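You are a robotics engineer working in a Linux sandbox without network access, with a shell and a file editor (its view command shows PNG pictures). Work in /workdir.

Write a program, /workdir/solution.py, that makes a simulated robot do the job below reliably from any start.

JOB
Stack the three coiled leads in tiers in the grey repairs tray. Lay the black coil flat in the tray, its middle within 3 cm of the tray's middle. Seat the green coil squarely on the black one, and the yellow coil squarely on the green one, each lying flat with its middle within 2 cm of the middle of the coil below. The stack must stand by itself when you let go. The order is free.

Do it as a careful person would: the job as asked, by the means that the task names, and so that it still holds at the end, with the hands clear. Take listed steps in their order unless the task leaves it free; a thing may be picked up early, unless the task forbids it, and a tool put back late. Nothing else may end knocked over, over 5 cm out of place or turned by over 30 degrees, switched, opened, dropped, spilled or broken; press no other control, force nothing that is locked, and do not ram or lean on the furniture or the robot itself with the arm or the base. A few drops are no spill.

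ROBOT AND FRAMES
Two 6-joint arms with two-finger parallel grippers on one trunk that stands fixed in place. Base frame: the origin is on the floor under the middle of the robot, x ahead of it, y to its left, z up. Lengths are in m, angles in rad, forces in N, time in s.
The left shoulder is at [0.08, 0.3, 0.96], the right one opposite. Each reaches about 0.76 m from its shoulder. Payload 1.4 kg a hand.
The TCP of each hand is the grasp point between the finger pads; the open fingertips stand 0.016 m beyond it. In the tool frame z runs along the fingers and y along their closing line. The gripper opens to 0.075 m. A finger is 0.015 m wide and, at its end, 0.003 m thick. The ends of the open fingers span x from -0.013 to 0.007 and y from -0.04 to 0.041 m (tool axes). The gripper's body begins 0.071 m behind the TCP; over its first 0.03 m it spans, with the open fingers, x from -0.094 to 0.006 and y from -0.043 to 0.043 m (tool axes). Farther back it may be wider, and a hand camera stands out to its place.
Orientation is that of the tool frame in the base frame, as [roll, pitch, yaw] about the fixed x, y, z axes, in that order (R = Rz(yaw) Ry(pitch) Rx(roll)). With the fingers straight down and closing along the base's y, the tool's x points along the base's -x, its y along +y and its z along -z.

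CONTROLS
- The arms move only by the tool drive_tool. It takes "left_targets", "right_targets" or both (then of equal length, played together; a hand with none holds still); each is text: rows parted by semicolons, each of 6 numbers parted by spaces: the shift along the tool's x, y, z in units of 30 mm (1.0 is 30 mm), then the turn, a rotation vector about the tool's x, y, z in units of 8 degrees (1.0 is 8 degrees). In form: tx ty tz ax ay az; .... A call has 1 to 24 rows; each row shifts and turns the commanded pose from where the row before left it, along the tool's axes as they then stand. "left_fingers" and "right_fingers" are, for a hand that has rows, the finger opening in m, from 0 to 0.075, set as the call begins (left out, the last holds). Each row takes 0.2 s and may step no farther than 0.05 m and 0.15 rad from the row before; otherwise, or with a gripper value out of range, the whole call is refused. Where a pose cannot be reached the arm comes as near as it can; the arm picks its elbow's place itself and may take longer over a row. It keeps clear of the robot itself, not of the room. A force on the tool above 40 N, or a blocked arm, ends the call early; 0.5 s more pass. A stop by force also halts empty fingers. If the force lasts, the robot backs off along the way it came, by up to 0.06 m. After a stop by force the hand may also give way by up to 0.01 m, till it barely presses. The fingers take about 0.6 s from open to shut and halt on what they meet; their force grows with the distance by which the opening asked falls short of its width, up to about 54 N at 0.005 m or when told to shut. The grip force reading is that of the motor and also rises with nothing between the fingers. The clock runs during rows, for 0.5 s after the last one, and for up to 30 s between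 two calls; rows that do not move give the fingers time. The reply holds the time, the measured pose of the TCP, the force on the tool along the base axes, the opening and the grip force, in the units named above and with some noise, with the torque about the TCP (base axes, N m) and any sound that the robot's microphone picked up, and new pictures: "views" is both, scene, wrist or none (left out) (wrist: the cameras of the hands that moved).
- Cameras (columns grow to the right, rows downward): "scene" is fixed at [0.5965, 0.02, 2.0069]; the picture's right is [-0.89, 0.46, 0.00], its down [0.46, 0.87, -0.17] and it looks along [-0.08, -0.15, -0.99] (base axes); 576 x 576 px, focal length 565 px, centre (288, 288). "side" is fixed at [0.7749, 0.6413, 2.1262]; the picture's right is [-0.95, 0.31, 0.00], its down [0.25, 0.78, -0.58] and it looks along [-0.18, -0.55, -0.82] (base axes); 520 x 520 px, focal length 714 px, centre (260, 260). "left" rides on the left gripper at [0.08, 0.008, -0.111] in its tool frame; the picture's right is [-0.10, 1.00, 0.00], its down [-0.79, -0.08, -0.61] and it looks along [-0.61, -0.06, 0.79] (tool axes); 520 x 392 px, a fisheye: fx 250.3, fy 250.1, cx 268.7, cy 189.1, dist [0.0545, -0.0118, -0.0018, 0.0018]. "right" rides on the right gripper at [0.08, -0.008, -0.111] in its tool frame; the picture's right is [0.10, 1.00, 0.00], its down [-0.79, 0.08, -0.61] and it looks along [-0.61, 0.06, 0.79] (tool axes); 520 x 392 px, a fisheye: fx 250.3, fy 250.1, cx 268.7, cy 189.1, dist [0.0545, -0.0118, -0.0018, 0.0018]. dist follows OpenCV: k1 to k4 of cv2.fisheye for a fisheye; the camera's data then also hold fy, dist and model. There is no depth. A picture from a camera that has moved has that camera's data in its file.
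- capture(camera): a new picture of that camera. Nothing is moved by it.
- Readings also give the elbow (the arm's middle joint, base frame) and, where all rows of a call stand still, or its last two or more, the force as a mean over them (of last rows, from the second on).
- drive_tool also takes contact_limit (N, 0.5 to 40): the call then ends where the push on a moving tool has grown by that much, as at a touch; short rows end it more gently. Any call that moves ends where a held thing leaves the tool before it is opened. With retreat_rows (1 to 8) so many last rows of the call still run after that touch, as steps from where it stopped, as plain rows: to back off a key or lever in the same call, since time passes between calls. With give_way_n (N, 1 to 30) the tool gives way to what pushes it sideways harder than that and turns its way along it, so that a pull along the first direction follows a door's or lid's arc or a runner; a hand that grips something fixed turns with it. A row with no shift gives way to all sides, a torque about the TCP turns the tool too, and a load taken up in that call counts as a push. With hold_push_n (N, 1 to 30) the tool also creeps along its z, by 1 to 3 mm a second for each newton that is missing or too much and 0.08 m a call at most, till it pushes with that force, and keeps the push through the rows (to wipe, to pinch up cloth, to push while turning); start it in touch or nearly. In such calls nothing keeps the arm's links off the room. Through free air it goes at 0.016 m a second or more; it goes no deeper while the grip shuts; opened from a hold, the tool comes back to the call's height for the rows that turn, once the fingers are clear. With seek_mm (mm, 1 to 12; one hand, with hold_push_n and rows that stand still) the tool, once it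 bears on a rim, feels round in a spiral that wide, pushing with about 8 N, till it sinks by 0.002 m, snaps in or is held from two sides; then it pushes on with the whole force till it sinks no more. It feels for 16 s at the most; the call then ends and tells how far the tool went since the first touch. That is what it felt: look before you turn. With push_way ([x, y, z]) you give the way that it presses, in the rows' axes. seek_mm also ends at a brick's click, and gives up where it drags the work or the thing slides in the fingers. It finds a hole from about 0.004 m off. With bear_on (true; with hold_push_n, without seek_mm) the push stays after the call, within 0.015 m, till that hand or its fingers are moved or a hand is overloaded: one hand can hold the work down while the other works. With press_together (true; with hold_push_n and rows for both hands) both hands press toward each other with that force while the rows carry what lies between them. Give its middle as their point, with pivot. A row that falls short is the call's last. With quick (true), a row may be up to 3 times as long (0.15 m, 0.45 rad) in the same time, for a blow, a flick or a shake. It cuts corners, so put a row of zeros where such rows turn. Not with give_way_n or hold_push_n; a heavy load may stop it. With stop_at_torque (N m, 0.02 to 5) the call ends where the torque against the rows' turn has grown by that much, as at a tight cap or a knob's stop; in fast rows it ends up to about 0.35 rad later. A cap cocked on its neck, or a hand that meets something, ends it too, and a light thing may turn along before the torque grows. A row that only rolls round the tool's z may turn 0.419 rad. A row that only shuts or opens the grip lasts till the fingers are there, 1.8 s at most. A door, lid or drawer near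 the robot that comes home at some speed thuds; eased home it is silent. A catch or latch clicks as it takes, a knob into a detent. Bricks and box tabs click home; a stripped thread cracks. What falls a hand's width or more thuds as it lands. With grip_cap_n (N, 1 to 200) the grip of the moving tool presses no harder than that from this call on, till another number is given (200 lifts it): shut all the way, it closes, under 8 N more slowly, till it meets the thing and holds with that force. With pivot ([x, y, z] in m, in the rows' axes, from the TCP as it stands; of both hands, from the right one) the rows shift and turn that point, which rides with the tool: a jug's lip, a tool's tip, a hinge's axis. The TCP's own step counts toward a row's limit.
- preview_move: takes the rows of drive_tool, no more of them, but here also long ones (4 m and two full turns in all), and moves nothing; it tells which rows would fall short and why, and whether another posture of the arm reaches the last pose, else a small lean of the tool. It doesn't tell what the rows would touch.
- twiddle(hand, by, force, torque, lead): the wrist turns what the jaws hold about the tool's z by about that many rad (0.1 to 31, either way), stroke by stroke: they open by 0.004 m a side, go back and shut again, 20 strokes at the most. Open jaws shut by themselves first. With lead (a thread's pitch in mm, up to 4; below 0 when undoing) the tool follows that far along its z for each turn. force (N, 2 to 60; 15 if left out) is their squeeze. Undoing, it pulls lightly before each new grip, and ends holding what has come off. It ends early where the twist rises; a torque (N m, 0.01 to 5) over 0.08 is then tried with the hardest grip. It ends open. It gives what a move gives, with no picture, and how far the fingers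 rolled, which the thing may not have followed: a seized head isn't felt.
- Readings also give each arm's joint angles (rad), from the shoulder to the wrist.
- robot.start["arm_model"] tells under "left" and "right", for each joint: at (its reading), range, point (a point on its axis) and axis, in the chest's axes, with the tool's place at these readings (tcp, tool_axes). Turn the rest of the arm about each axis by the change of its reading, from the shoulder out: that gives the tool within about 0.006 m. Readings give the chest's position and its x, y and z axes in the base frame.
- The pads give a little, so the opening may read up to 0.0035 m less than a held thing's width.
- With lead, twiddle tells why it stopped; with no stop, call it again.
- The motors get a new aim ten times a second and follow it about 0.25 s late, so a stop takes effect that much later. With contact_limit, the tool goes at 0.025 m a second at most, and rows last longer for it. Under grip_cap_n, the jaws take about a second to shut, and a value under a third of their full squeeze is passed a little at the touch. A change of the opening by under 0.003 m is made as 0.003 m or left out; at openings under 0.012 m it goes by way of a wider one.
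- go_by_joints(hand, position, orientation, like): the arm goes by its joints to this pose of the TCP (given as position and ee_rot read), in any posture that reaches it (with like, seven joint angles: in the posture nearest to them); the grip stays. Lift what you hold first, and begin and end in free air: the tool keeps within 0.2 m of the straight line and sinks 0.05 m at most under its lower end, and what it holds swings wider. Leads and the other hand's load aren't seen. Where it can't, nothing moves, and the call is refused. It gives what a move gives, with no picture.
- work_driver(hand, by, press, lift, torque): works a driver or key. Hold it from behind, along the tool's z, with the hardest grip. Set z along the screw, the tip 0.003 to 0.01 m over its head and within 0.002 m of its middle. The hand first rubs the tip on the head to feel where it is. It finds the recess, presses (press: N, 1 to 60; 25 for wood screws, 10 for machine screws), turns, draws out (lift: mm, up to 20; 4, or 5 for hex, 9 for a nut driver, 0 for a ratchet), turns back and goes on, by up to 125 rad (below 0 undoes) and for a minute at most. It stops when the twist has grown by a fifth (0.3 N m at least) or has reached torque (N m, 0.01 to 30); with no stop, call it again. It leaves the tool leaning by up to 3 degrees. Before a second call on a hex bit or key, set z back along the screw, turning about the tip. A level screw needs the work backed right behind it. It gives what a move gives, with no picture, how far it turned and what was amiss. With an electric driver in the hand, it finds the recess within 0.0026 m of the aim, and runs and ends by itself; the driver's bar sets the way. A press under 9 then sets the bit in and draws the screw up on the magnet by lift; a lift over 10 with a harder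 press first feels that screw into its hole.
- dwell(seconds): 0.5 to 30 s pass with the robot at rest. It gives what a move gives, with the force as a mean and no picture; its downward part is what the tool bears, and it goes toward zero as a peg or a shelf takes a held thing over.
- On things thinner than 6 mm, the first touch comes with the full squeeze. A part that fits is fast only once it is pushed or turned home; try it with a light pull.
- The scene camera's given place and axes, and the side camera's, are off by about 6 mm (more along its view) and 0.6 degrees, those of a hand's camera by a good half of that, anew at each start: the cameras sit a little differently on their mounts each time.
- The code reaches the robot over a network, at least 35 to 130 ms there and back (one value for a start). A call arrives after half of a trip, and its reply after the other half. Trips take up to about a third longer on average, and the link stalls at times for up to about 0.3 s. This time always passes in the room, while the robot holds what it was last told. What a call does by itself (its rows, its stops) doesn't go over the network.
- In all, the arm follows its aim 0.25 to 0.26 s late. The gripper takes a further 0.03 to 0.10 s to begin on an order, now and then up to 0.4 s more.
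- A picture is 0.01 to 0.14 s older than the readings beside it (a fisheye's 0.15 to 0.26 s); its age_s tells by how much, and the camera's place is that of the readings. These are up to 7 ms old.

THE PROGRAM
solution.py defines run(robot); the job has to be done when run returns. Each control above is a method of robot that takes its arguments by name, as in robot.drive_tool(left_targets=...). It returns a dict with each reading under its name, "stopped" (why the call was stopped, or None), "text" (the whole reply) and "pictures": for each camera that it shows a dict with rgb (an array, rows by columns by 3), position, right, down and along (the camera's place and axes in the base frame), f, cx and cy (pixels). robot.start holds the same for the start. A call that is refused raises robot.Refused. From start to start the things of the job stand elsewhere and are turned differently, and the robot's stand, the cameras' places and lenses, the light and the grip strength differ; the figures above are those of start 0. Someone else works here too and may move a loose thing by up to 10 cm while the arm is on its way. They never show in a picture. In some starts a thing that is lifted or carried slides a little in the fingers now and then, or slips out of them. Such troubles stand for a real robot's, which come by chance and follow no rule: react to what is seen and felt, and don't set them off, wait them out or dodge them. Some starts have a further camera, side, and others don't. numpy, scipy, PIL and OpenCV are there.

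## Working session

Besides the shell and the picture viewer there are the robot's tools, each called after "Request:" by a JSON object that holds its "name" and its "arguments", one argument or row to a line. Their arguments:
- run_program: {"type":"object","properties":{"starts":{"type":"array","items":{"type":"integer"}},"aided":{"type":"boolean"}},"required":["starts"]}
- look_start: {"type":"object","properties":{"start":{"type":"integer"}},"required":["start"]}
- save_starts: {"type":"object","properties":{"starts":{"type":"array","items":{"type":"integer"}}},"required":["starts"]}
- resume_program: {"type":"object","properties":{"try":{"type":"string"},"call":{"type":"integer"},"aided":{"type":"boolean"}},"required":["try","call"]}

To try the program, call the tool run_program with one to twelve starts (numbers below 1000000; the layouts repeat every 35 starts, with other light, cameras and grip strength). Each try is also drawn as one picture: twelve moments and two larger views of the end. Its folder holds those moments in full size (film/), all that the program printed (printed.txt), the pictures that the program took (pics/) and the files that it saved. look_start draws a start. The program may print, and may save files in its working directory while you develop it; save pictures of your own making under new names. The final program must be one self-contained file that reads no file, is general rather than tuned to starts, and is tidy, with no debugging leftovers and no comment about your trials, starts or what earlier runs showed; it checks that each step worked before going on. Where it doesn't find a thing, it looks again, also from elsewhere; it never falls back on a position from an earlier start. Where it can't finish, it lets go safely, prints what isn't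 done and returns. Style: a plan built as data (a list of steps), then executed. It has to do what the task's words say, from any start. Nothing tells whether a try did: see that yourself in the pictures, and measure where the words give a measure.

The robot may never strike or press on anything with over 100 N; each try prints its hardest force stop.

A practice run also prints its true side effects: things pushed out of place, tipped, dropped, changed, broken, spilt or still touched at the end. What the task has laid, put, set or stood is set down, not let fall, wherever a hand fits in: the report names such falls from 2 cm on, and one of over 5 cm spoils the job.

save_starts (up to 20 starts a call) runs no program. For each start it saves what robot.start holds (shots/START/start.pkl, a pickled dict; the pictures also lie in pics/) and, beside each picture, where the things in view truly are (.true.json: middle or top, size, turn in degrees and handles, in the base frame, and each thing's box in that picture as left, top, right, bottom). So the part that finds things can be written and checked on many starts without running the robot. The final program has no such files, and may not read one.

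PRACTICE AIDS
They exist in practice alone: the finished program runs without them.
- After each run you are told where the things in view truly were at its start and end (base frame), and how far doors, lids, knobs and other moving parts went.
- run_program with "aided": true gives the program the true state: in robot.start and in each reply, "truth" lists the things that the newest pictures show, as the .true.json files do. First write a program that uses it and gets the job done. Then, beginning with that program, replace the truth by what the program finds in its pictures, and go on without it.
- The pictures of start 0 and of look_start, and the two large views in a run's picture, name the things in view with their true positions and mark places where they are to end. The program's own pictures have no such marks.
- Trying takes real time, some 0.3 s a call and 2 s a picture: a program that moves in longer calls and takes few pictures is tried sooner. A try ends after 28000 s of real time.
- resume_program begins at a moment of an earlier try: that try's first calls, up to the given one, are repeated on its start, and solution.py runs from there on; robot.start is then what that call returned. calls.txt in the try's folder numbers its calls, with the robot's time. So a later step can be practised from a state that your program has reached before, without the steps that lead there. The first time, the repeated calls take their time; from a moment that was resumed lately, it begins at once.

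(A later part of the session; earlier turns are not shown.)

```bash
cd /workdir; cat > summ.py <<'E'
import pickle, json, glob, os, numpy as np
for s in sorted(int(x) for x in os.listdir('shots')):
    d=pickle.load(open(f'shots/{s}/start.pkl','rb'))
    t=json.load(open(f'shots/{s}/pics/000_scene.true.json'))['things']
    print(s, list(d['pictures']), 'L',d['left_position'],'R',d['right_position'],'chest',d['chest position'], 'cam', d['pictures']['scene']['position'], d['pictures']['scene']['f'])
    for x in t:
        if x['name']=='coiled lead' or (x['name']=='repairs tray' and 'centre' in x):
            print('    ',x['name'],x['centre'],x['size'],x['yaw'],x['foot_top_z'])
    print('     others', sorted(set(x['name'] for x in t if 'knob' not in x['name'])-{'coiled lead','repairs tray'}))
E
python3 summ.py
```

```text
0 ['scene', 'right', 'left', 'side'] L [0.3072, 0.3013, 0.8847] R [0.3058, -0.2998, 0.8842] chest [-0.0001, -0.0001, 0.96] cam [0.5965 0.02   2.0069] 565.2
     coiled lead [0.558, 0.142, 0.915] [0.125, 0.139, 0.03] -176.0 [0.9, 0.931]
     coiled lead [0.491, -0.32, 0.915] [0.125, 0.139, 0.03] -101.0 [0.9, 0.931]
     coiled lead [0.772, -0.352, 0.915] [0.125, 0.139, 0.03] 140.0 [0.9, 0.931]
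     repairs tray [0.533, -0.1, 0.925] [0.26, 0.2, 0.05] -90.0 [0.9, 0.95]
     others ['case lid', 'offcut of cable', 'small mixer']
1 ['scene', 'right', 'left', 'side'] L [0.2716, 0.457, 0.888] R [0.3077, -0.3002, 0.8847] chest [-0.0, 0.0001, 0.96] cam [0.4811 0.1076 2.0307] 606.8
     coiled lead [0.466, 0.328, 0.915] [0.125, 0.139, 0.03] -60.0 [0.9, 0.931]
     coiled lead [0.51, -0.304, 0.918] [0.125, 0.139, 0.03] -90.0 [0.899, 0.936]
     coiled lead [0.768, -0.217, 0.915] [0.125, 0.139, 0.03] 98.0 [0.9, 0.931]
     repairs tray [0.57, -0.055, 0.925] [0.26, 0.2, 0.05] -90.0 [0.9, 0.95]
     others ['case lid', 'foil pack', 'microphone case', 'offcut of cable', 'rear case latch']
2 ['scene', 'right', 'left', 'side'] L [0.3066, 0.3025, 0.8846] R [0.294, -0.3763, 0.8844] chest [-0.0, 0.0001, 0.9602] cam [0.4387 0.0907 1.9516] 610.8
     coiled lead [0.456, 0.111, 0.915] [0.125, 0.139, 0.03] 162.0 [0.9, 0.931]
     coiled lead [0.444, -0.396, 0.915] [0.125, 0.139, 0.03] 91.0 [0.9, 0.931]
     coiled lead [0.696, -0.302, 0.915] [0.125, 0.139, 0.03] -10.0 [0.9, 0.931]
     repairs tray [0.481, -0.15, 0.925] [0.26, 0.2, 0.05] -90.0 [0.9, 0.95]
     others ['offcut of cable', 'small mixer']
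3 ['scene', 'right', 'left', 'side'] L [0.3062, 0.3004, 0.8852] R [0.3061, -0.3023, 0.8847] chest [0.0, 0.0001, 0.9598] cam [0.5758 0.0977 2.0364] 530.2
     coiled lead [0.604, 0.345, 0.915] [0.125, 0.139, 0.03] -35.0 [0.9, 0.931]
     coiled lead [0.523, -0.304, 0.915] [0.125, 0.139, 0.03] -168.0 [0.9, 0.931]
     coiled lead [0.809, -0.284, 0.915] [0.125, 0.139, 0.03] 44.0 [0.9, 0.931]
     repairs tray [0.57, 0.022, 0.925] [0.26, 0.2, 0.05] -90.0 [0.9, 0.95]
     others ['case lid', 'offcut of cable']
4 ['scene', 'right', 'left', 'side'] L [0.3087, 0.2996, 0.8849] R [0.3068, -0.3004, 0.8848] chest [0.0, 0.0001, 0.9599] cam [ 2.3350e-01 -1.8000e-03  1.9764e+00] 607.0
     coiled lead [0.671, 0.304, 0.915] [0.125, 0.139, 0.03] -39.0 [0.9, 0.931]
     coiled lead [0.512, -0.237, 0.915] [0.125, 0.139, 0.03] 149.0 [0.9, 0.931]
     coiled lead [0.791, -0.32, 0.915] [0.125, 0.139, 0.03] -131.0 [0.9, 0.931]
     repairs tray [0.62, 0.022, 0.925] [0.26, 0.2, 0.05] -90.0 [0.9, 0.95]
     others ['case lid', 'offcut of cable']
5 ['scene', 'right', 'left', 'side'] L [0.3056, 0.2997, 0.8841] R [0.3063, -0.2999, 0.884] chest [0.0001, 0.0, 0.9601] cam [0.6668 0.1479 1.9756] 610.1
     coiled lead [0.511, 0.267, 0.915] [0.125, 0.139, 0.03] 33.0 [0.9, 0.931]
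     coiled lead [0.503, -0.342, 0.915] [0.125, 0.139, 0.03] -17.0 [0.9, 0.931]
     coiled lead [0.797, -0.287, 0.915] [0.125, 0.139, 0.03] 137.0 [0.9, 0.931]
     repairs tray [0.57, -0.041, 0.925] [0.26, 0.2, 0.05] -90.0 [0.9, 0.95]
     others ['offcut of cable']
6 ['scene', 'right', 'left', 'side'] L [0.3057, 0.3021, 1.0334] R [0.2362, -0.4635, 1.035] chest [0.0, 0.0001, 0.9599] cam [0.63   0.0348 2.0125] 575.9
     coiled lead [0.477, 0.288, 0.915] [0.125, 0.139, 0.03] -170.0 [0.9, 0.931]
     coiled lead [0.451, -0.374, 0.915] [0.125, 0.139, 0.03] -82.0 [0.9, 0.931]
     coiled lead [0.751, -0.296, 0.915] [0.125, 0.139, 0.03] 62.0 [0.9, 0.931]
     repairs tray [0.52, -0.04, 0.925] [0.26, 0.2, 0.05] -90.0 [0.9, 0.95]
     others ['boom forearm', 'case lid', 'microphone case', 'offcut of cable']
7 ['scene', 'right', 'left', 'side'] L [0.3062, 0.3003, 1.032] R [0.2408, -0.4667, 1.0343] chest [-0.0001, 0.0002, 0.96] cam [0.6977 0.0286 2.0221] 534.5
     coiled lead [0.514, 0.307, 0.915] [0.125, 0.139, 0.03] -65.0 [0.9, 0.931]
     coiled lead [0.486, -0.32, 0.915] [0.125, 0.139, 0.03] 153.0 [0.9, 0.931]
     coiled lead [0.751, -0.326, 0.915] [0.125, 0.139, 0.03] -120.0 [0.9, 0.931]
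     repairs tray [0.52, -0.017, 0.925] [0.26, 0.2, 0.05] -90.0 [0.9, 0.95]
     others ['case lid', 'foil pack', 'manual', 'microphone case', 'offcut of cable', 'rear case latch']
8 ['scene', 'right', 'left', 'side'] L [0.3063, 0.2993, 1.0335] R [0.2373, -0.4646, 1.0345] chest [-0.0002, -0.0, 0.9599] cam [4.6700e-01 3.0000e-04 1.9886e+00] 566.6
     coiled lead [0.673, 0.14, 0.915] [0.125, 0.139, 0.03] -81.0 [0.9, 0.931]
     coiled lead [0.581, -0.429, 0.915] [0.125, 0.139, 0.03] 63.0 [0.9, 0.931]
     coiled lead [0.798, -0.355, 0.915] [0.125, 0.139, 0.03] 84.0 [0.9, 0.931]
     others ['case lid', 'foil pack', 'manual', 'microphone case', 'offcut of cable']
9 ['scene', 'right', 'left', 'side'] L [0.2364, 0.4628, 1.0345] R [0.2369, -0.4633, 1.0346] chest [-0.0, -0.0, 0.9601] cam [0.2385 0.2037 2.0129] 611.3
     coiled lead [0.56, 0.273, 0.915] [0.125, 0.139, 0.03] -45.0 [0.9, 0.931]
     coiled lead [0.448, -0.24, 0.915] [0.125, 0.139, 0.03] -114.0 [0.9, 0.931]
     coiled lead [0.802, -0.353, 0.915] [0.125, 0.139, 0.03] -179.0 [0.9, 0.931]
     others ['case lid', 'foil pack', 'front case latch', 'headphone stand', 'headphones', 'manual', 'microphone case', 'offcut of cable', 'rear case latch', 'remote control']
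10 ['scene', 'right', 'left', 'side'] L [0.2521, 0.5008, 1.0304] R [0.2371, -0.4628, 1.0345] chest [-0.0, -0.0002, 0.9601] cam [ 0.5499 -0.1354  2.0507] 570.1
     coiled lead [0.515, 0.331, 0.915] [0.125, 0.139, 0.03] 81.0 [0.9, 0.931]
     coiled lead [0.434, -0.165, 0.915] [0.125, 0.139, 0.03] 23.0 [0.9, 0.931]
     coiled lead [0.732, -0.053, 0.915] [0.125, 0.139, 0.03] 107.0 [0.9, 0.931]
     others ['case lid', 'foil pack', 'manual', 'offcut of cable', 'remote control']
11 ['scene', 'right', 'left', 'side'] L [0.3054, 0.3001, 1.0333] R [0.2382, -0.4602, 1.0334] chest [0.0002, -0.0001, 0.9599] cam [ 0.7187 -0.2207  1.9988] 462.0
     coiled lead [0.395, 0.197, 0.915] [0.125, 0.139, 0.03] -178.0 [0.9, 0.931]
     coiled lead [0.457, -0.339, 0.918] [0.125, 0.139, 0.03] -91.0 [0.899, 0.937]
     coiled lead [0.8, -0.286, 0.915] [0.125, 0.139, 0.03] -138.0 [0.9, 0.931]
     others ['case lid', 'foil pack', 'front case latch', 'manual', 'microphone case', 'offcut of cable', 'rear case latch']
12 ['scene', 'right', 'left', 'side'] L [0.3031, 0.3029, 0.8867] R [0.3034, -0.2999, 0.8838] chest [-0.0001, -0.0001, 0.96] cam [0.9077 0.1461 1.9331] 544.6
     coiled lead [0.488, 0.275, 0.915] [0.125, 0.139, 0.03] 166.0 [0.9, 0.931]
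     coiled lead [0.475, -0.292, 0.915] [0.125, 0.139, 0.03] -90.0 [0.9, 0.931]
     coiled lead [0.786, -0.272, 0.915] [0.125, 0.139, 0.03] 132.0 [0.9, 0.931]
     repairs tray [0.57, 0.001, 0.925] [0.26, 0.2, 0.05] -90.0 [0.9, 0.95]
     others ['offcut of cable']
13 ['scene', 'right', 'left', 'side'] L [0.3074, 0.2983, 1.0331] R [0.2368, -0.4624, 1.0342] chest [-0.0001, 0.0001, 0.9599] cam [ 0.1605 -0.1267  1.9652] 530.2
     coiled lead [0.527, 0.205, 0.915] [0.125, 0.139, 0.03] -82.0 [0.9, 0.931]
     coiled lead [0.46, -0.371, 0.918] [0.125, 0.139, 0.03] -90.0 [0.899, 0.937]
     coiled lead [0.786, -0.389, 0.915] [0.125, 0.139, 0.03] 20.0 [0.9, 0.931]
     others ['case lid', 'foil pack', 'manual', 'microphone case', 'offcut of cable', 'rear case latch']
14 ['scene', 'right', 'left', 'side'] L [0.3066, 0.2977, 0.8849] R [0.2915, -0.378, 0.8844] chest [-0.0001, -0.0001, 0.9601] cam [0.4985 0.1933 2.0144] 595.6
     coiled lead [0.506, 0.296, 0.915] [0.125, 0.139, 0.03] -136.0 [0.9, 0.931]
     coiled lead [0.446, -0.321, 0.915] [0.125, 0.139, 0.03] -82.0 [0.9, 0.931]
     coiled lead [0.686, -0.392, 0.915] [0.125, 0.139, 0.03] 74.0 [0.9, 0.931]
     repairs tray [0.508, -0.05, 0.925] [0.26, 0.2, 0.05] -90.0 [0.9, 0.95]
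     others ['case lid', 'foil pack', 'microphone case', 'offcut of cable', 'small mixer']
15 ['scene', 'right', 'left', 'side'] L [0.3062, 0.3006, 0.8855] R [0.3078, -0.3006, 0.8859] chest [-0.0, 0.0002, 0.96] cam [0.4726 0.394  1.9655] 550.0
     coiled lead [0.566, 0.353, 0.915] [0.125, 0.139, 0.03] 133.0 [0.9, 0.931]
     coiled lead [0.455, -0.287, 0.915] [0.125, 0.139, 0.03] 121.0 [0.9, 0.931]
     coiled lead [0.686, -0.31, 0.915] [0.125, 0.139, 0.03] 125.0 [0.9, 0.931]
     repairs tray [0.57, -0.005, 0.925] [0.26, 0.2, 0.05] -90.0 [0.9, 0.95]
     others ['case lid', 'foil pack', 'offcut of cable', 'rear case latch']
16 ['scene', 'right', 'left', 'side'] L [0.3033, 0.3, 0.8902] R [0.2927, -0.3775, 0.8844] chest [0.0001, 0.0001, 0.96] cam [ 0.7127 -0.3239  1.9914] 452.7
     coiled lead [0.46, 0.23, 0.915] [0.125, 0.139, 0.03] -29.0 [0.9, 0.931]
     coiled lead [0.447, -0.337, 0.915] [0.125, 0.139, 0.03] -103.0 [0.9, 0.931]
     coiled lead [0.747, -0.409, 0.915] [0.125, 0.139, 0.03] -160.0 [0.9, 0.931]
     repairs tray [0.494, -0.1, 0.925] [0.26, 0.2, 0.05] -90.0 [0.9, 0.95]
     others ['case lid', 'offcut of cable', 'small mixer']
17 ['scene', 'right', 'left', 'side'] L [0.3058, 0.3001, 1.0334] R [0.2367, -0.463, 1.0344] chest [-0.0001, -0.0001, 0.9596] cam [ 0.899  -0.2202  1.9859] 590.8
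     coiled lead [0.58, 0.335, 0.915] [0.125, 0.139, 0.03] -72.0 [0.9, 0.931]
     coiled lead [0.499, -0.273, 0.915] [0.125, 0.139, 0.03] 93.0 [0.9, 0.931]
     coiled lead [0.802, -0.327, 0.915] [0.125, 0.139, 0.03] 80.0 [0.9, 0.931]
     others ['case lid', 'foil pack', 'manual', 'microphone case', 'offcut of cable', 'remote control']
18 ['scene', 'right', 'left', 'side'] L [0.3228, 0.5406, 0.8873] R [0.3065, -0.3002, 0.8845] chest [-0.0001, -0.0001, 0.96] cam [0.7594 0.3038 2.0355] 519.0
     coiled lead [0.568, 0.376, 0.915] [0.125, 0.139, 0.03] -114.0 [0.9, 0.931]
     coiled lead [0.65, -0.193, 0.915] [0.125, 0.139, 0.03] -5.0 [0.9, 0.931]
     coiled lead [0.833, -0.298, 0.915] [0.125, 0.139, 0.03] -81.0 [0.9, 0.931]
     others ['case lid', 'foil pack', 'front case latch', 'manual', 'microphone case', 'offcut of cable', 'rear case latch', 'remote control']
19 ['scene', 'right', 'left', 'side'] L [0.3054, 0.3002, 1.0334] R [0.2364, -0.4631, 1.0346] chest [0.0001, -0.0002, 0.9601] cam [0.7147 0.1177 2.0425] 570.2
     coiled lead [0.572, 0.306, 0.915] [0.125, 0.139, 0.03] -28.0 [0.9, 0.931]
     coiled lead [0.483, -0.313, 0.915] [0.125, 0.139, 0.03] 82.0 [0.9, 0.931]
     coiled lead [0.816, -0.291, 0.915] [0.125, 0.139, 0.03] 104.0 [0.9, 0.931]
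     others ['case lid', 'foil pack', 'manual', 'microphone case', 'offcut of cable', 'remote control']
20 ['scene', 'right', 'left', 'side'] L [0.3075, 0.3007, 0.8848] R [0.3056, -0.3001, 0.884] chest [0.0, 0.0002, 0.9601] cam [ 0.6043 -0.0138  2.0089] 547.7
     coiled lead [0.462, 0.27, 0.915] [0.125, 0.139, 0.03] -69.0 [0.9, 0.931]
     coiled lead [0.481, -0.361, 0.915] [0.125, 0.139, 0.03] -130.0 [0.9, 0.931]
     coiled lead [0.78, -0.313, 0.915] [0.125, 0.139, 0.03] 73.0 [0.9, 0.931]
     repairs tray [0.57, -0.084, 0.925] [0.26, 0.2, 0.05] -90.0 [0.9, 0.95]
     others ['offcut of cable']
21 ['scene', 'right', 'left', 'side'] L [0.3061, 0.3003, 0.8844] R [0.2931, -0.3765, 0.8845] chest [0.0001, -0.0001, 0.9601] cam [0.8625 0.1505 1.9581] 555.2
     coiled lead [0.544, 0.302, 0.915] [0.125, 0.139, 0.03] 115.0 [0.9, 0.931]
     coiled lead [0.434, -0.193, 0.915] [0.125, 0.139, 0.03] 107.0 [0.9, 0.931]
     coiled lead [0.776, -0.28, 0.915] [0.125, 0.139, 0.03] 114.0 [0.9, 0.931]
     repairs tray [0.57, 0.03, 0.925] [0.26, 0.2, 0.05] -90.0 [0.9, 0.95]
     others ['case lid', 'foil pack', 'microphone case', 'offcut of cable', 'rear case latch']
22 ['scene', 'right', 'left', 'side'] L [0.2939, 0.5663, 0.8862] R [0.3022, -0.3007, 0.8843] chest [-0.0, 0.0001, 0.96] cam [ 0.6308 -0.1339  2.016 ] 503.9
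     coiled lead [0.566, 0.453, 0.915] [0.125, 0.139, 0.03] 43.0 [0.9, 0.931]
     coiled lead [0.561, -0.141, 0.915] [0.125, 0.139, 0.03] -104.0 [0.9, 0.931]
     coiled lead [0.785, -0.192, 0.915] [0.125, 0.139, 0.03] 176.0 [0.9, 0.931]
     others ['case lid', 'foil pack', 'microphone case', 'offcut of cable', 'small mixer']
23 ['scene', 'right', 'left', 'side'] L [0.2721, 0.5828, 0.888] R [0.3067, -0.2986, 0.8847] chest [0.0, 0.0, 0.9599] cam [0.569  0.0159 2.0354] 505.1
     coiled lead [0.468, 0.513, 0.915] [0.125, 0.139, 0.03] 21.0 [0.9, 0.931]
     coiled lead [0.549, -0.166, 0.915] [0.125, 0.139, 0.03] -178.0 [0.9, 0.931]
     coiled lead [0.751, -0.117, 0.915] [0.125, 0.139, 0.03] 6.0 [0.9, 0.931]
     others ['foil pack', 'manual', 'offcut of cable']
24 ['scene', 'right', 'left', 'side'] L [0.3042, 0.3018, 0.8871] R [0.307, -0.3022, 0.8845] chest [-0.0004, -0.0, 0.9601] cam [0.3469 0.3006 1.9558] 623.4
     coiled lead [0.604, 0.388, 0.915] [0.125, 0.139, 0.03] 116.0 [0.9, 0.931]
     coiled lead [0.534, -0.208, 0.915] [0.125, 0.139, 0.03] 5.0 [0.9, 0.931]
     coiled lead [0.75, -0.111, 0.915] [0.125, 0.139, 0.03] -87.0 [0.9, 0.931]
     repairs tray [0.57, 0.154, 0.925] [0.26, 0.2, 0.05] -90.0 [0.9, 0.95]
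     others ['case lid', 'foil pack', 'manual', 'microphone case', 'offcut of cable']
25 ['scene', 'right', 'left', 'side'] L [0.3065, 0.2979, 1.0332] R [0.2363, -0.462, 1.0343] chest [0.0, -0.0, 0.96] cam [0.5048 0.0923 1.9855] 546.8
     coiled lead [0.525, 0.19, 0.915] [0.125, 0.139, 0.03] -44.0 [0.9, 0.931]
     coiled lead [0.442, -0.459, 0.915] [0.125, 0.139, 0.03] -139.0 [0.9, 0.931]
     coiled lead [0.684, -0.418, 0.915] [0.125, 0.139, 0.03] 21.0 [0.9, 0.931]
     others ['case lid', 'offcut of cable', 'small mixer']
26 ['scene', 'right', 'left', 'side'] L [0.3059, 0.298, 1.0325] R [0.2379, -0.4615, 1.0341] chest [0.0, -0.0001, 0.9601] cam [ 0.5693 -0.2393  2.044 ] 517.0
     coiled lead [0.382, 0.064, 0.915] [0.125, 0.139, 0.03] 16.0 [0.9, 0.931]
     coiled lead [0.46, -0.448, 0.917] [0.125, 0.139, 0.03] -90.0 [0.899, 0.934]
     coiled lead [0.703, -0.437, 0.915] [0.125, 0.139, 0.03] 67.0 [0.9, 0.931]
     others ['case lid', 'front case latch', 'microphone case', 'offcut of cable', 'rear case latch']
27 ['scene', 'right', 'left', 'side'] L [0.3059, 0.3003, 0.8855] R [0.3073, -0.3007, 0.8849] chest [-0.0, -0.0001, 0.9598] cam [ 0.5902 -0.3119  1.9805] 579.9
     coiled lead [0.683, 0.244, 0.915] [0.125, 0.139, 0.03] 86.0 [0.9, 0.931]
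     coiled lead [0.604, -0.367, 0.915] [0.125, 0.139, 0.03] 8.0 [0.9, 0.931]
     coiled lead [0.817, -0.347, 0.915] [0.125, 0.139, 0.03] 87.0 [0.9, 0.931]
     others ['case lid', 'foil pack', 'manual', 'microphone case', 'offcut of cable', 'rear case latch']
28 ['scene', 'right', 'left', 'side'] L [0.3073, 0.3006, 1.032] R [0.238, -0.4609, 1.0334] chest [0.0, -0.0001, 0.96] cam [ 0.2942 -0.3275  1.9516] 621.4
     coiled lead [0.592, 0.351, 0.915] [0.125, 0.139, 0.03] -87.0 [0.9, 0.931]
     coiled lead [0.411, -0.136, 0.915] [0.125, 0.139, 0.03] 149.0 [0.9, 0.931]
     coiled lead [0.679, -0.23, 0.915] [0.125, 0.139, 0.03] -119.0 [0.9, 0.931]
     repairs tray [0.52, 0.142, 0.925] [0.26, 0.2, 0.05] -90.0 [0.9, 0.95]
     others ['case lid', 'foil pack', 'front case latch', 'headphones', 'manual', 'microphone case', 'offcut of cable', 'remote control']
29 ['scene', 'right', 'left', 'side'] L [0.3068, 0.2997, 1.0335] R [0.2355, -0.4612, 1.0342] chest [0.0001, -0.0002, 0.96] cam [0.4064 0.0523 2.0089] 567.0
     coiled lead [0.627, 0.236, 0.915] [0.125, 0.139, 0.03] 98.0 [0.9, 0.931]
     coiled lead [0.379, -0.27, 0.915] [0.125, 0.139, 0.03] 81.0 [0.9, 0.931]
     coiled lead [0.68, -0.347, 0.915] [0.125, 0.139, 0.03] -153.0 [0.9, 0.931]
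     repairs tray [0.558, 0.0, 0.925] [0.26, 0.2, 0.05] -90.0 [0.9, 0.95]
     others ['case lid', 'foil pack', 'manual', 'offcut of cable', 'remote control']
30 ['scene', 'right', 'left', 'side'] L [0.3083, 0.2974, 1.0331] R [0.2368, -0.462, 1.0342] chest [-0.0001, -0.0, 0.9602] cam [0.5617 0.1678 2.0154] 562.9
     coiled lead [0.492, 0.212, 0.915] [0.125, 0.139, 0.03] 131.0 [0.9, 0.931]
     coiled lead [0.454, -0.378, 0.918] [0.125, 0.139, 0.03] -97.0 [0.899, 0.937]
     coiled lead [0.79, -0.397, 0.915] [0.125, 0.139, 0.03] 106.0 [0.9, 0.931]
     others ['case lid', 'foil pack', 'front case latch', 'headphones', 'manual', 'microphone case', 'offcut of cable']
31 ['scene', 'right', 'left', 'side'] L [0.3235, 0.5401, 0.8878] R [0.306, -0.3, 0.8843] chest [0.0001, -0.0002, 0.9602] cam [ 0.7365 -0.0876  2.059 ] 412.8
     coiled lead [0.45, 0.417, 0.915] [0.125, 0.139, 0.03] -162.0 [0.9, 0.931]
     coiled lead [0.584, -0.245, 0.915] [0.125, 0.139, 0.03] 40.0 [0.9, 0.931]
     coiled lead [0.791, -0.278, 0.915] [0.125, 0.139, 0.03] 127.0 [0.9, 0.931]
     others ['offcut of cable', 'small mixer']
32 ['scene', 'right', 'left', 'side'] L [0.307, 0.2998, 0.8847] R [0.3085, -0.3024, 0.885] chest [-0.0001, -0.0, 0.9601] cam [0.462  0.2582 1.8968] 518.5
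     coiled lead [0.57, 0.295, 0.915] [0.125, 0.139, 0.03] 111.0 [0.9, 0.931]
     coiled lead [0.501, -0.308, 0.915] [0.125, 0.139, 0.03] -12.0 [0.9, 0.931]
     coiled lead [0.748, -0.212, 0.915] [0.125, 0.139, 0.03] -71.0 [0.9, 0.931]
     repairs tray [0.533, -0.05, 0.925] [0.26, 0.2, 0.05] -90.0 [0.9, 0.95]
     others ['case lid', 'foil pack', 'offcut of cable', 'rear case latch', 'small mixer']
33 ['scene', 'right', 'left', 'side'] L [0.3058, 0.3, 1.0332] R [0.2366, -0.463, 1.0347] chest [-0.0001, 0.0, 0.9598] cam [ 0.4112 -0.2183  2.0016] 549.3
     coiled lead [0.571, 0.264, 0.915] [0.125, 0.139, 0.03] -90.0 [0.9, 0.931]
     coiled lead [0.386, -0.258, 0.915] [0.125, 0.139, 0.03] 159.0 [0.9, 0.931]
     coiled lead [0.766, -0.306, 0.915] [0.125, 0.139, 0.03] -12.0 [0.9, 0.931]
     repairs tray [0.578, 0.0, 0.925] [0.26, 0.2, 0.05] -90.0 [0.9, 0.95]
     others ['case lid', 'manual', 'microphone case', 'offcut of cable', 'remote control']
34 ['scene', 'right', 'left', 'side'] L [0.3063, 0.3001, 1.0335] R [0.2366, -0.4617, 1.0339] chest [-0.0001, -0.0, 0.9603] cam [ 0.6799 -0.2315  2.0059] 428.1
     coiled lead [0.495, 0.234, 0.915] [0.125, 0.139, 0.03] 61.0 [0.9, 0.931]
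     coiled lead [0.46, -0.31, 0.918] [0.125, 0.139, 0.03] -90.0 [0.899, 0.936]
     coiled lead [0.799, -0.266, 0.915] [0.125, 0.139, 0.03] -145.0 [0.9, 0.931]
     others ['case lid', 'foil pack', 'front case latch', 'headphone stand', 'headphones', 'manual', 'microphone case', 'offcut of cable', 'rear case latch']
35 ['scene', 'right', 'left', 'side'] L [0.3073, 0.2981, 0.8849] R [0.3057, -0.2999, 0.8841] chest [0.0, 0.0003, 0.96] cam [ 0.5099 -0.1592  2.0058] 639.7
     coiled lead [0.558, 0.142, 0.915] [0.125, 0.139, 0.03] -176.0 [0.9, 0.931]
     coiled lead [0.491, -0.32, 0.915] [0.125, 0.139, 0.03] -101.0 [0.9, 0.931]
     coiled lead [0.772, -0.352, 0.915] [0.125, 0.139, 0.03] 140.0 [0.9, 0.931]
     repairs tray [0.533, -0.1, 0.925] [0.26, 0.2, 0.05] -90.0 [0.9, 0.95]
     others ['offcut of cable', 'small mixer']
36 ['scene', 'right', 'left', 'side'] L [0.2714, 0.4571, 0.8872] R [0.3078, -0.3002, 0.8843] chest [0.0, 0.0001, 0.9601] cam [0.3501 0.3782 1.9583] 544.9
     coiled lead [0.466, 0.328, 0.915] [0.125, 0.139, 0.03] -60.0 [0.9, 0.931]
     coiled lead [0.51, -0.304, 0.918] [0.125, 0.139, 0.03] -90.0 [0.899, 0.936]
     coiled lead [0.768, -0.217, 0.915] [0.125, 0.139, 0.03] 98.0 [0.9, 0.931]
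     repairs tray [0.57, -0.055, 0.925] [0.26, 0.2, 0.05] -90.0 [0.9, 0.95]
     others ['case lid', 'foil pack', 'microphone case', 'offcut of cable', 'rear case latch']
37 ['scene', 'right', 'left', 'side'] L [0.3068, 0.3029, 0.8851] R [0.294, -0.3764, 0.8841] chest [0.0001, -0.0001, 0.9598] cam [0.662  0.0493 1.9428] 541.3
     coiled lead [0.456, 0.111, 0.915] [0.125, 0.139, 0.03] 162.0 [0.9, 0.931]
     coiled lead [0.444, -0.396, 0.915] [0.125, 0.139, 0.03] 91.0 [0.9, 0.931]
     coiled lead [0.696, -0.302, 0.915] [0.125, 0.139, 0.03] -10.0 [0.9, 0.931]
     repairs tray [0.481, -0.15, 0.925] [0.26, 0.2, 0.05] -90.0 [0.9, 0.95]
     others ['offcut of cable', 'small mixer']
38 ['scene', 'right', 'left', 'side'] L [0.3061, 0.302, 0.8852] R [0.3061, -0.2994, 0.8844] chest [0.0001, 0.0001, 0.96] cam [ 3.4460e-01 -1.0000e-04  2.0076e+00] 549.1
     coiled lead [0.604, 0.345, 0.915] [0.125, 0.139, 0.03] -35.0 [0.9, 0.931]
     coiled lead [0.523, -0.304, 0.915] [0.125, 0.139, 0.03] -168.0 [0.9, 0.931]
     coiled lead [0.809, -0.284, 0.915] [0.125, 0.139, 0.03] 44.0 [0.9, 0.931]
     repairs tray [0.57, 0.022, 0.925] [0.26, 0.2, 0.05] -90.0 [0.9, 0.95]
     others ['case lid', 'offcut of cable']
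39 ['scene', 'right', 'left', 'side'] L [0.3088, 0.3008, 0.8851] R [0.3067, -0.3026, 0.8846] chest [-0.0001, -0.0, 0.96] cam [ 0.7551 -0.2486  1.9898] 482.9
     coiled lead [0.671, 0.304, 0.915] [0.125, 0.139, 0.03] -39.0 [0.9, 0.931]
     coiled lead [0.512, -0.237, 0.915] [0.125, 0.139, 0.03] 149.0 [0.9, 0.931]
     coiled lead [0.791, -0.32, 0.915] [0.125, 0.139, 0.03] -131.0 [0.9, 0.931]
     repairs tray [0.62, 0.022, 0.925] [0.26, 0.2, 0.05] -90.0 [0.9, 0.95]
     others ['case lid', 'offcut of cable']
```

```bash
cd /workdir; mkdir -p v; cat > mont.py <<'E'
import pickle, numpy as np, cv2,sys
def load(s): return pickle.load(open(f'shots/{s}/start.pkl','rb'))
for k in range(0,36,9):
  for cam in ['scene','side']:
    ims=[]
    for s in range(k,k+9):
        im=load(s)['pictures'][cam]['rgb'][:,:,::-1].copy()
        cv2.putText(im,str(s),(5,30),0,1,(0,0,255),2)
        ims.append(im)
    cv2.imwrite(f'v/m_{cam}_{k}.png',np.vstack([np.hstack(ims[i:i+3]) for i in (0,3,6)]))
E
python3 mont.py; python3 -c "
import json
for s in (8,9,10,22):
  for c in ('scene','side','left','right'):
    t=json.load(open(f'shots/{s}/pics/000_{c}.true.json'))['things']
    print(s,c,[x for x in t if 'tray' in x['name']])
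"
```

```text
8 scene [{'name': 'repairs tray', 'top': [0.673, -0.1, 0.904], 'size': [0.24, 0.18], 'yaw': -90.0}]
8 side [{'name': 'repairs tray', 'top': [0.673, -0.1, 0.904], 'size': [0.24, 0.18], 'yaw': -90.0}]
8 left [{'name': 'repairs tray', 'top': [0.673, -0.1, 0.904], 'size': [0.24, 0.18], 'yaw': -90.0}]
8 right [{'name': 'repairs tray', 'top': [0.673, -0.1, 0.904], 'size': [0.24, 0.18], 'yaw': -90.0}]
9 scene [{'name': 'repairs tray', 'top': [0.588, 0.0, 0.904], 'size': [0.24, 0.18], 'yaw': -90.0}]
9 side [{'name': 'repairs tray', 'top': [0.588, 0.0, 0.904], 'size': [0.24, 0.18], 'yaw': -90.0}]
9 left [{'name': 'repairs tray', 'top': [0.588, 0.0, 0.904], 'size': [0.24, 0.18], 'yaw': -90.0}]
9 right [{'name': 'repairs tray', 'top': [0.588, 0.0, 0.904], 'size': [0.24, 0.18], 'yaw': -90.0}]
10 scene [{'name': 'repairs tray', 'top': [0.52, 0.091, 0.904], 'size': [0.24, 0.18], 'yaw': -90.0}]
10 side [{'name': 'repairs tray', 'top': [0.52, 0.091, 0.904], 'size': [0.24, 0.18], 'yaw': -90.0}]
10 left [{'name': 'repairs tray', 'top': [0.52, 0.091, 0.904], 'size': [0.24, 0.18], 'yaw': -90.0}]
10 right [{'name': 'repairs tray', 'top': [0.52, 0.091, 0.904], 'size': [0.24, 0.18], 'yaw': -90.0}]
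22 scene [{'name': 'repairs tray', 'top': [0.57, 0.092, 0.904], 'size': [0.24, 0.18], 'yaw': -90.0}]
22 side [{'name': 'repairs tray', 'top': [0.57, 0.092, 0.904], 'size': [0.24, 0.18], 'yaw': -90.0}]
22 left [{'name': 'repairs tray', 'top': [0.57, 0.092, 0.904], 'size': [0.24, 0.18], 'yaw': -90.0}]
22 right [{'name': 'repairs tray', 'top': [0.57, 0.092, 0.904], 'size': [0.24, 0.18], 'yaw': -90.0}]
```

View /workdir/v/m_scene_0.png

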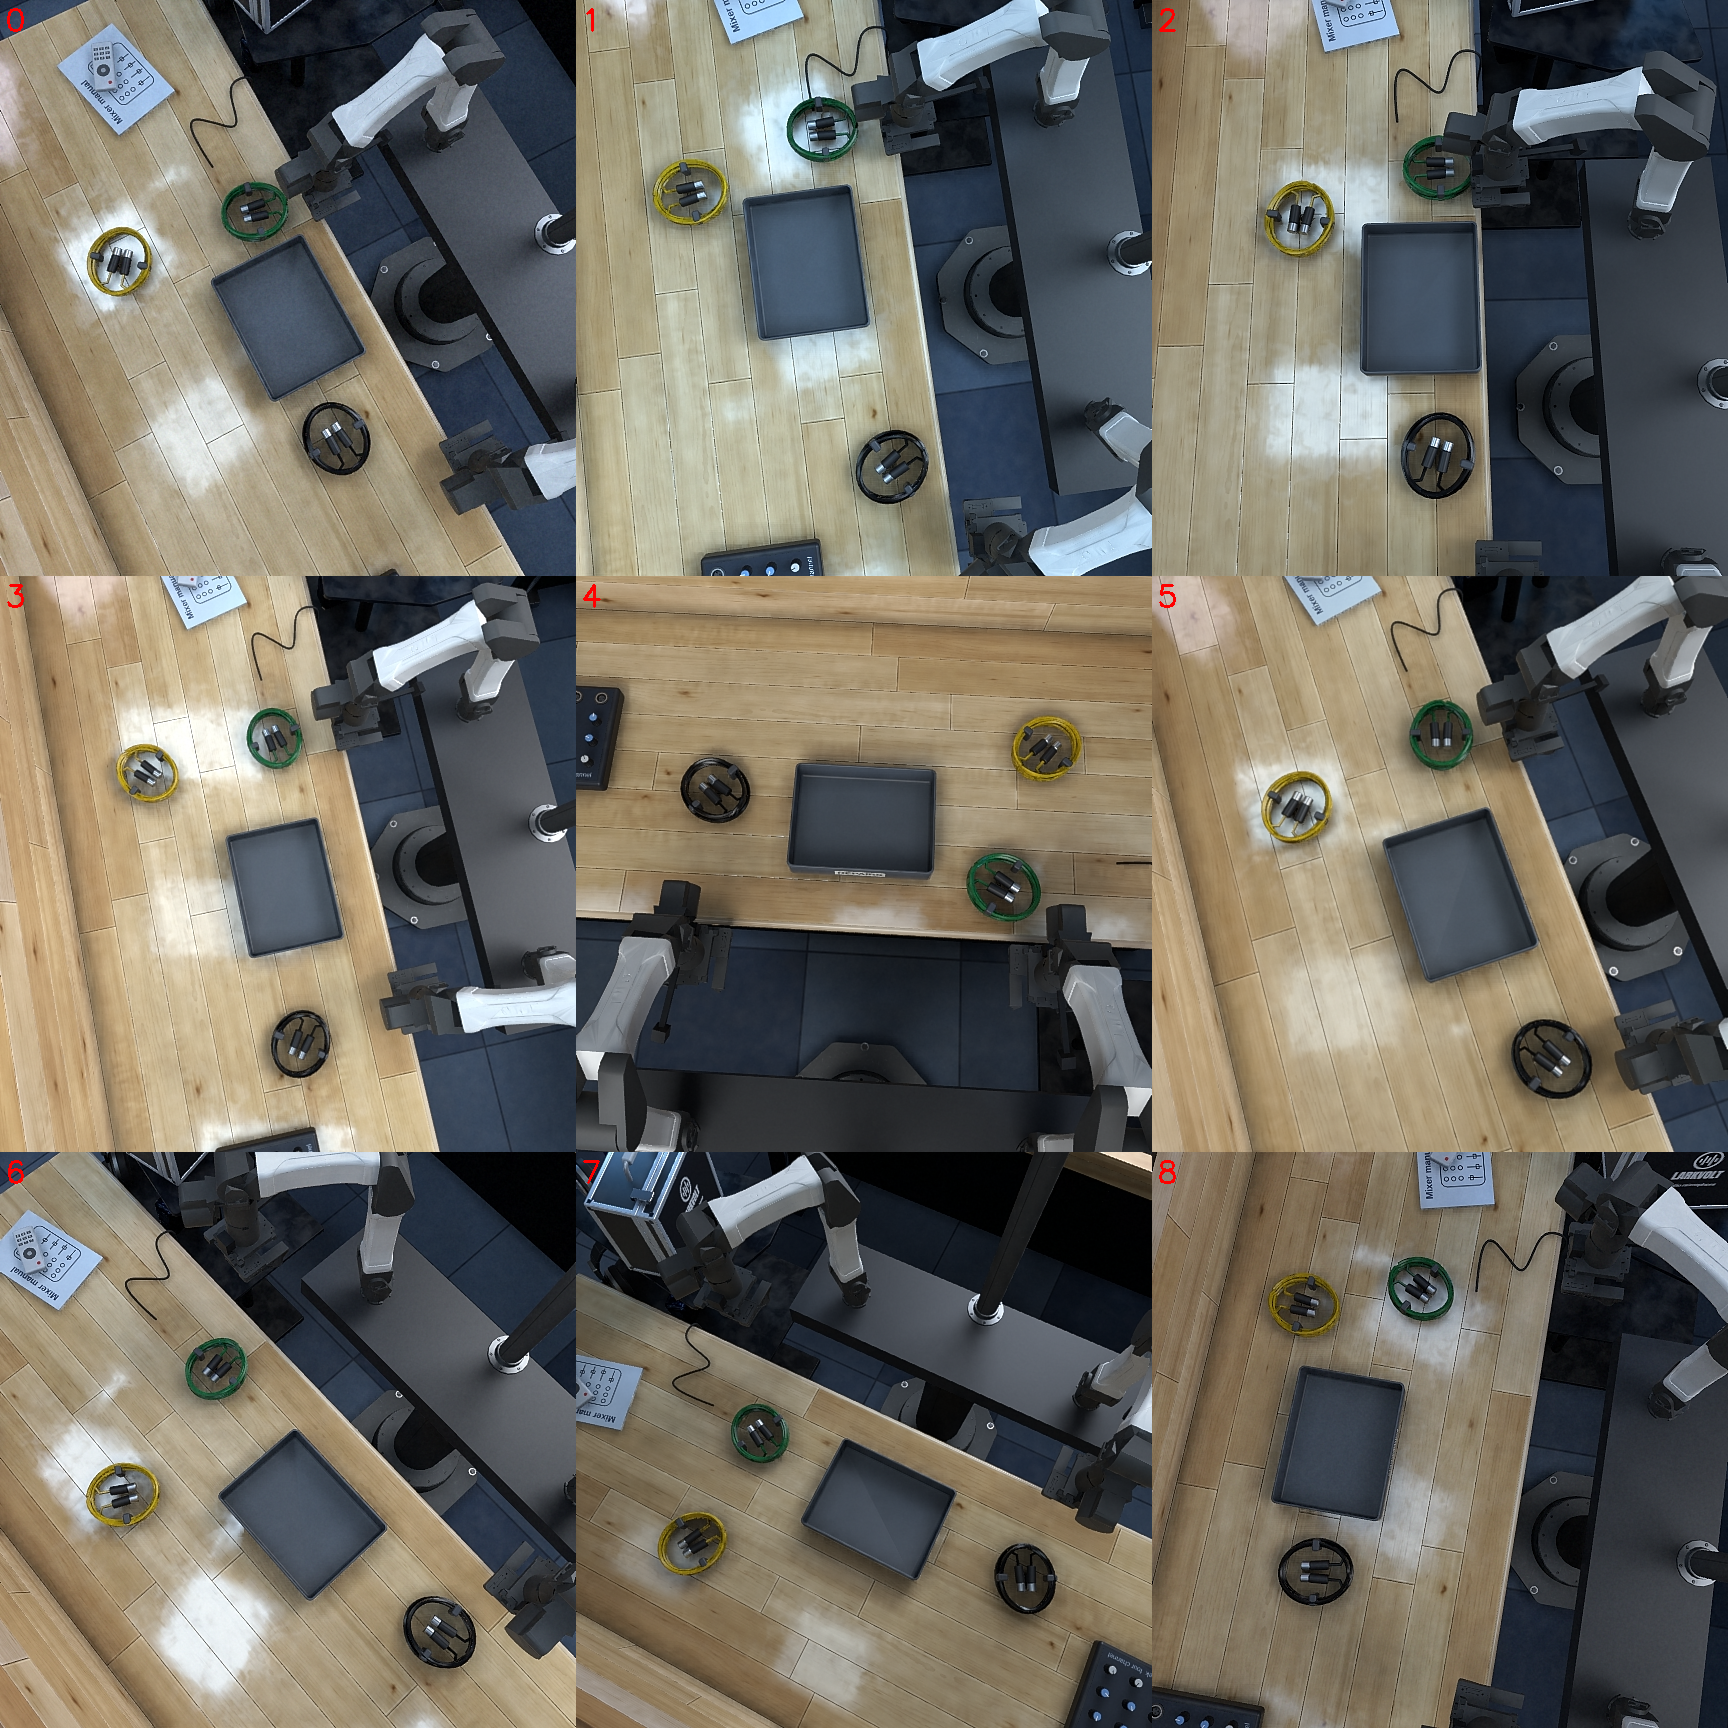

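View /workdir/v/m_scene_9.png

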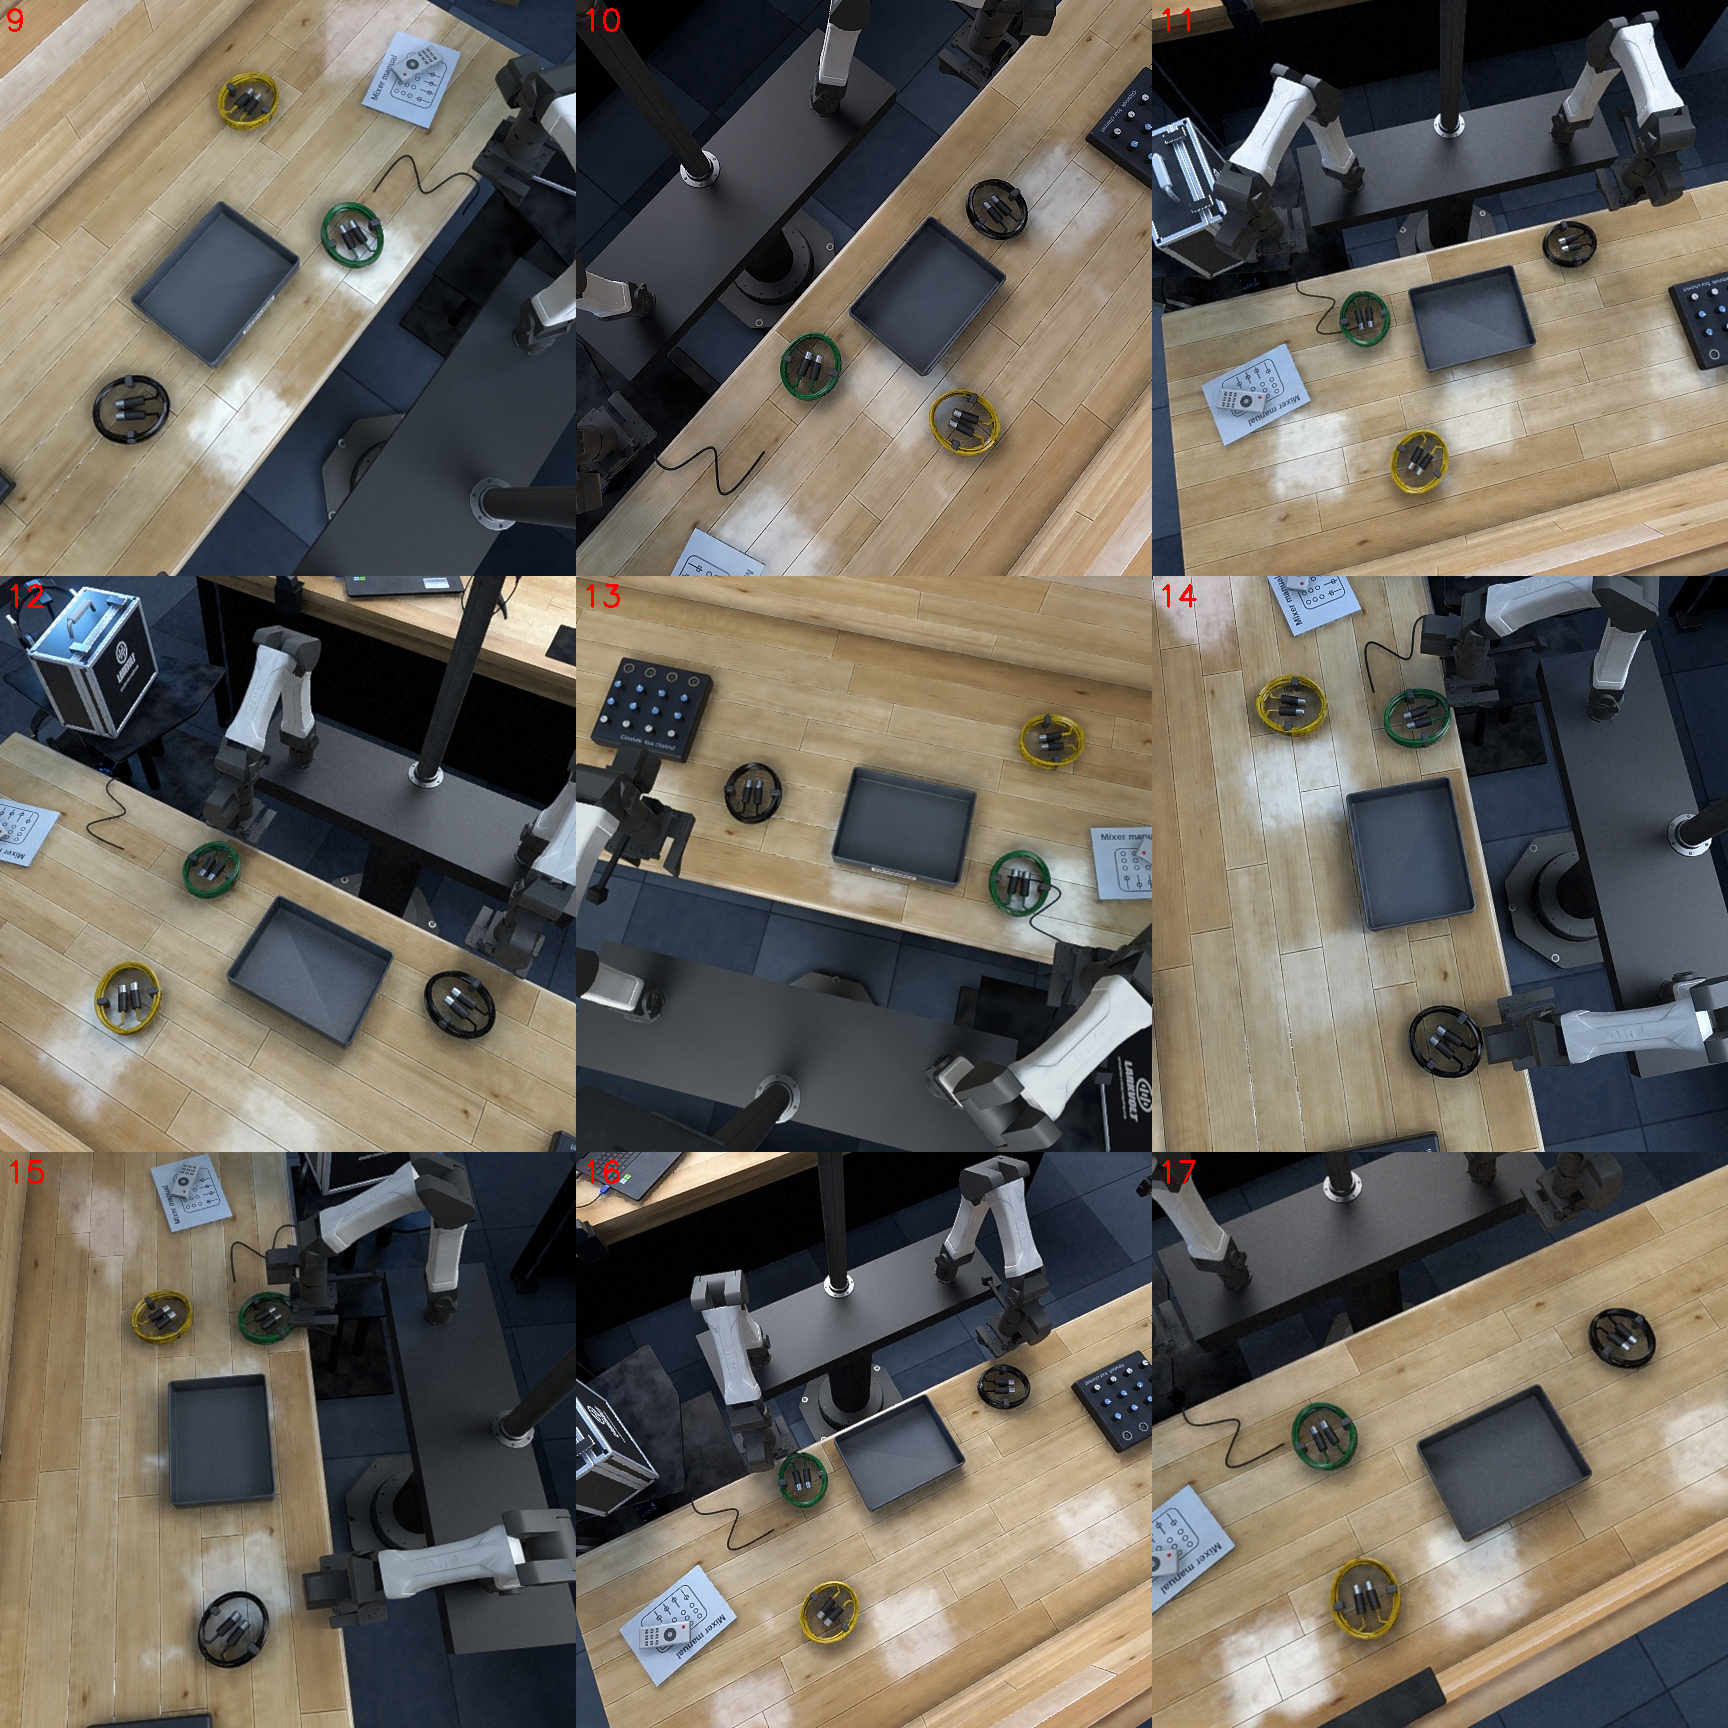

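```bash
cd /workdir; cat > zoom.py <<'E'
import pickle, numpy as np, cv2,sys,json
def load(s): return pickle.load(open(f'shots/{s}/start.pkl','rb'))
rows=[]
for s in (1,2,13):
  for cam in ('scene','side'):
    ims=[]
    im=load(s)['pictures'][cam]['rgb'][:,:,::-1].copy()
    im=cv2.copyMakeBorder(im,60,60,60,60,0)
    t=json.load(open(f'shots/{s}/pics/000_scene.true.json'.replace('scene',cam)))['things']
    for x in t:
        if x['name']=='coiled lead':
            b=x['box'];cx=(b[0]+b[2])//2+60;cy=(b[1]+b[3])//2+60
            ims.append(cv2.resize(im[cy-48:cy+48,cx-48:cx+48],None,fx=3,fy=3,interpolation=cv2.INTER_CUBIC))
    while len(ims)<3: ims.append(ims[0]*0)
    rows.append(np.hstack(ims))
cv2.imwrite('v/z.png',np.vstack([np.hstack(rows[i:i+2]) for i in (0,2,4)]))
E
python3 zoom.py
```

```text
(no output)
```

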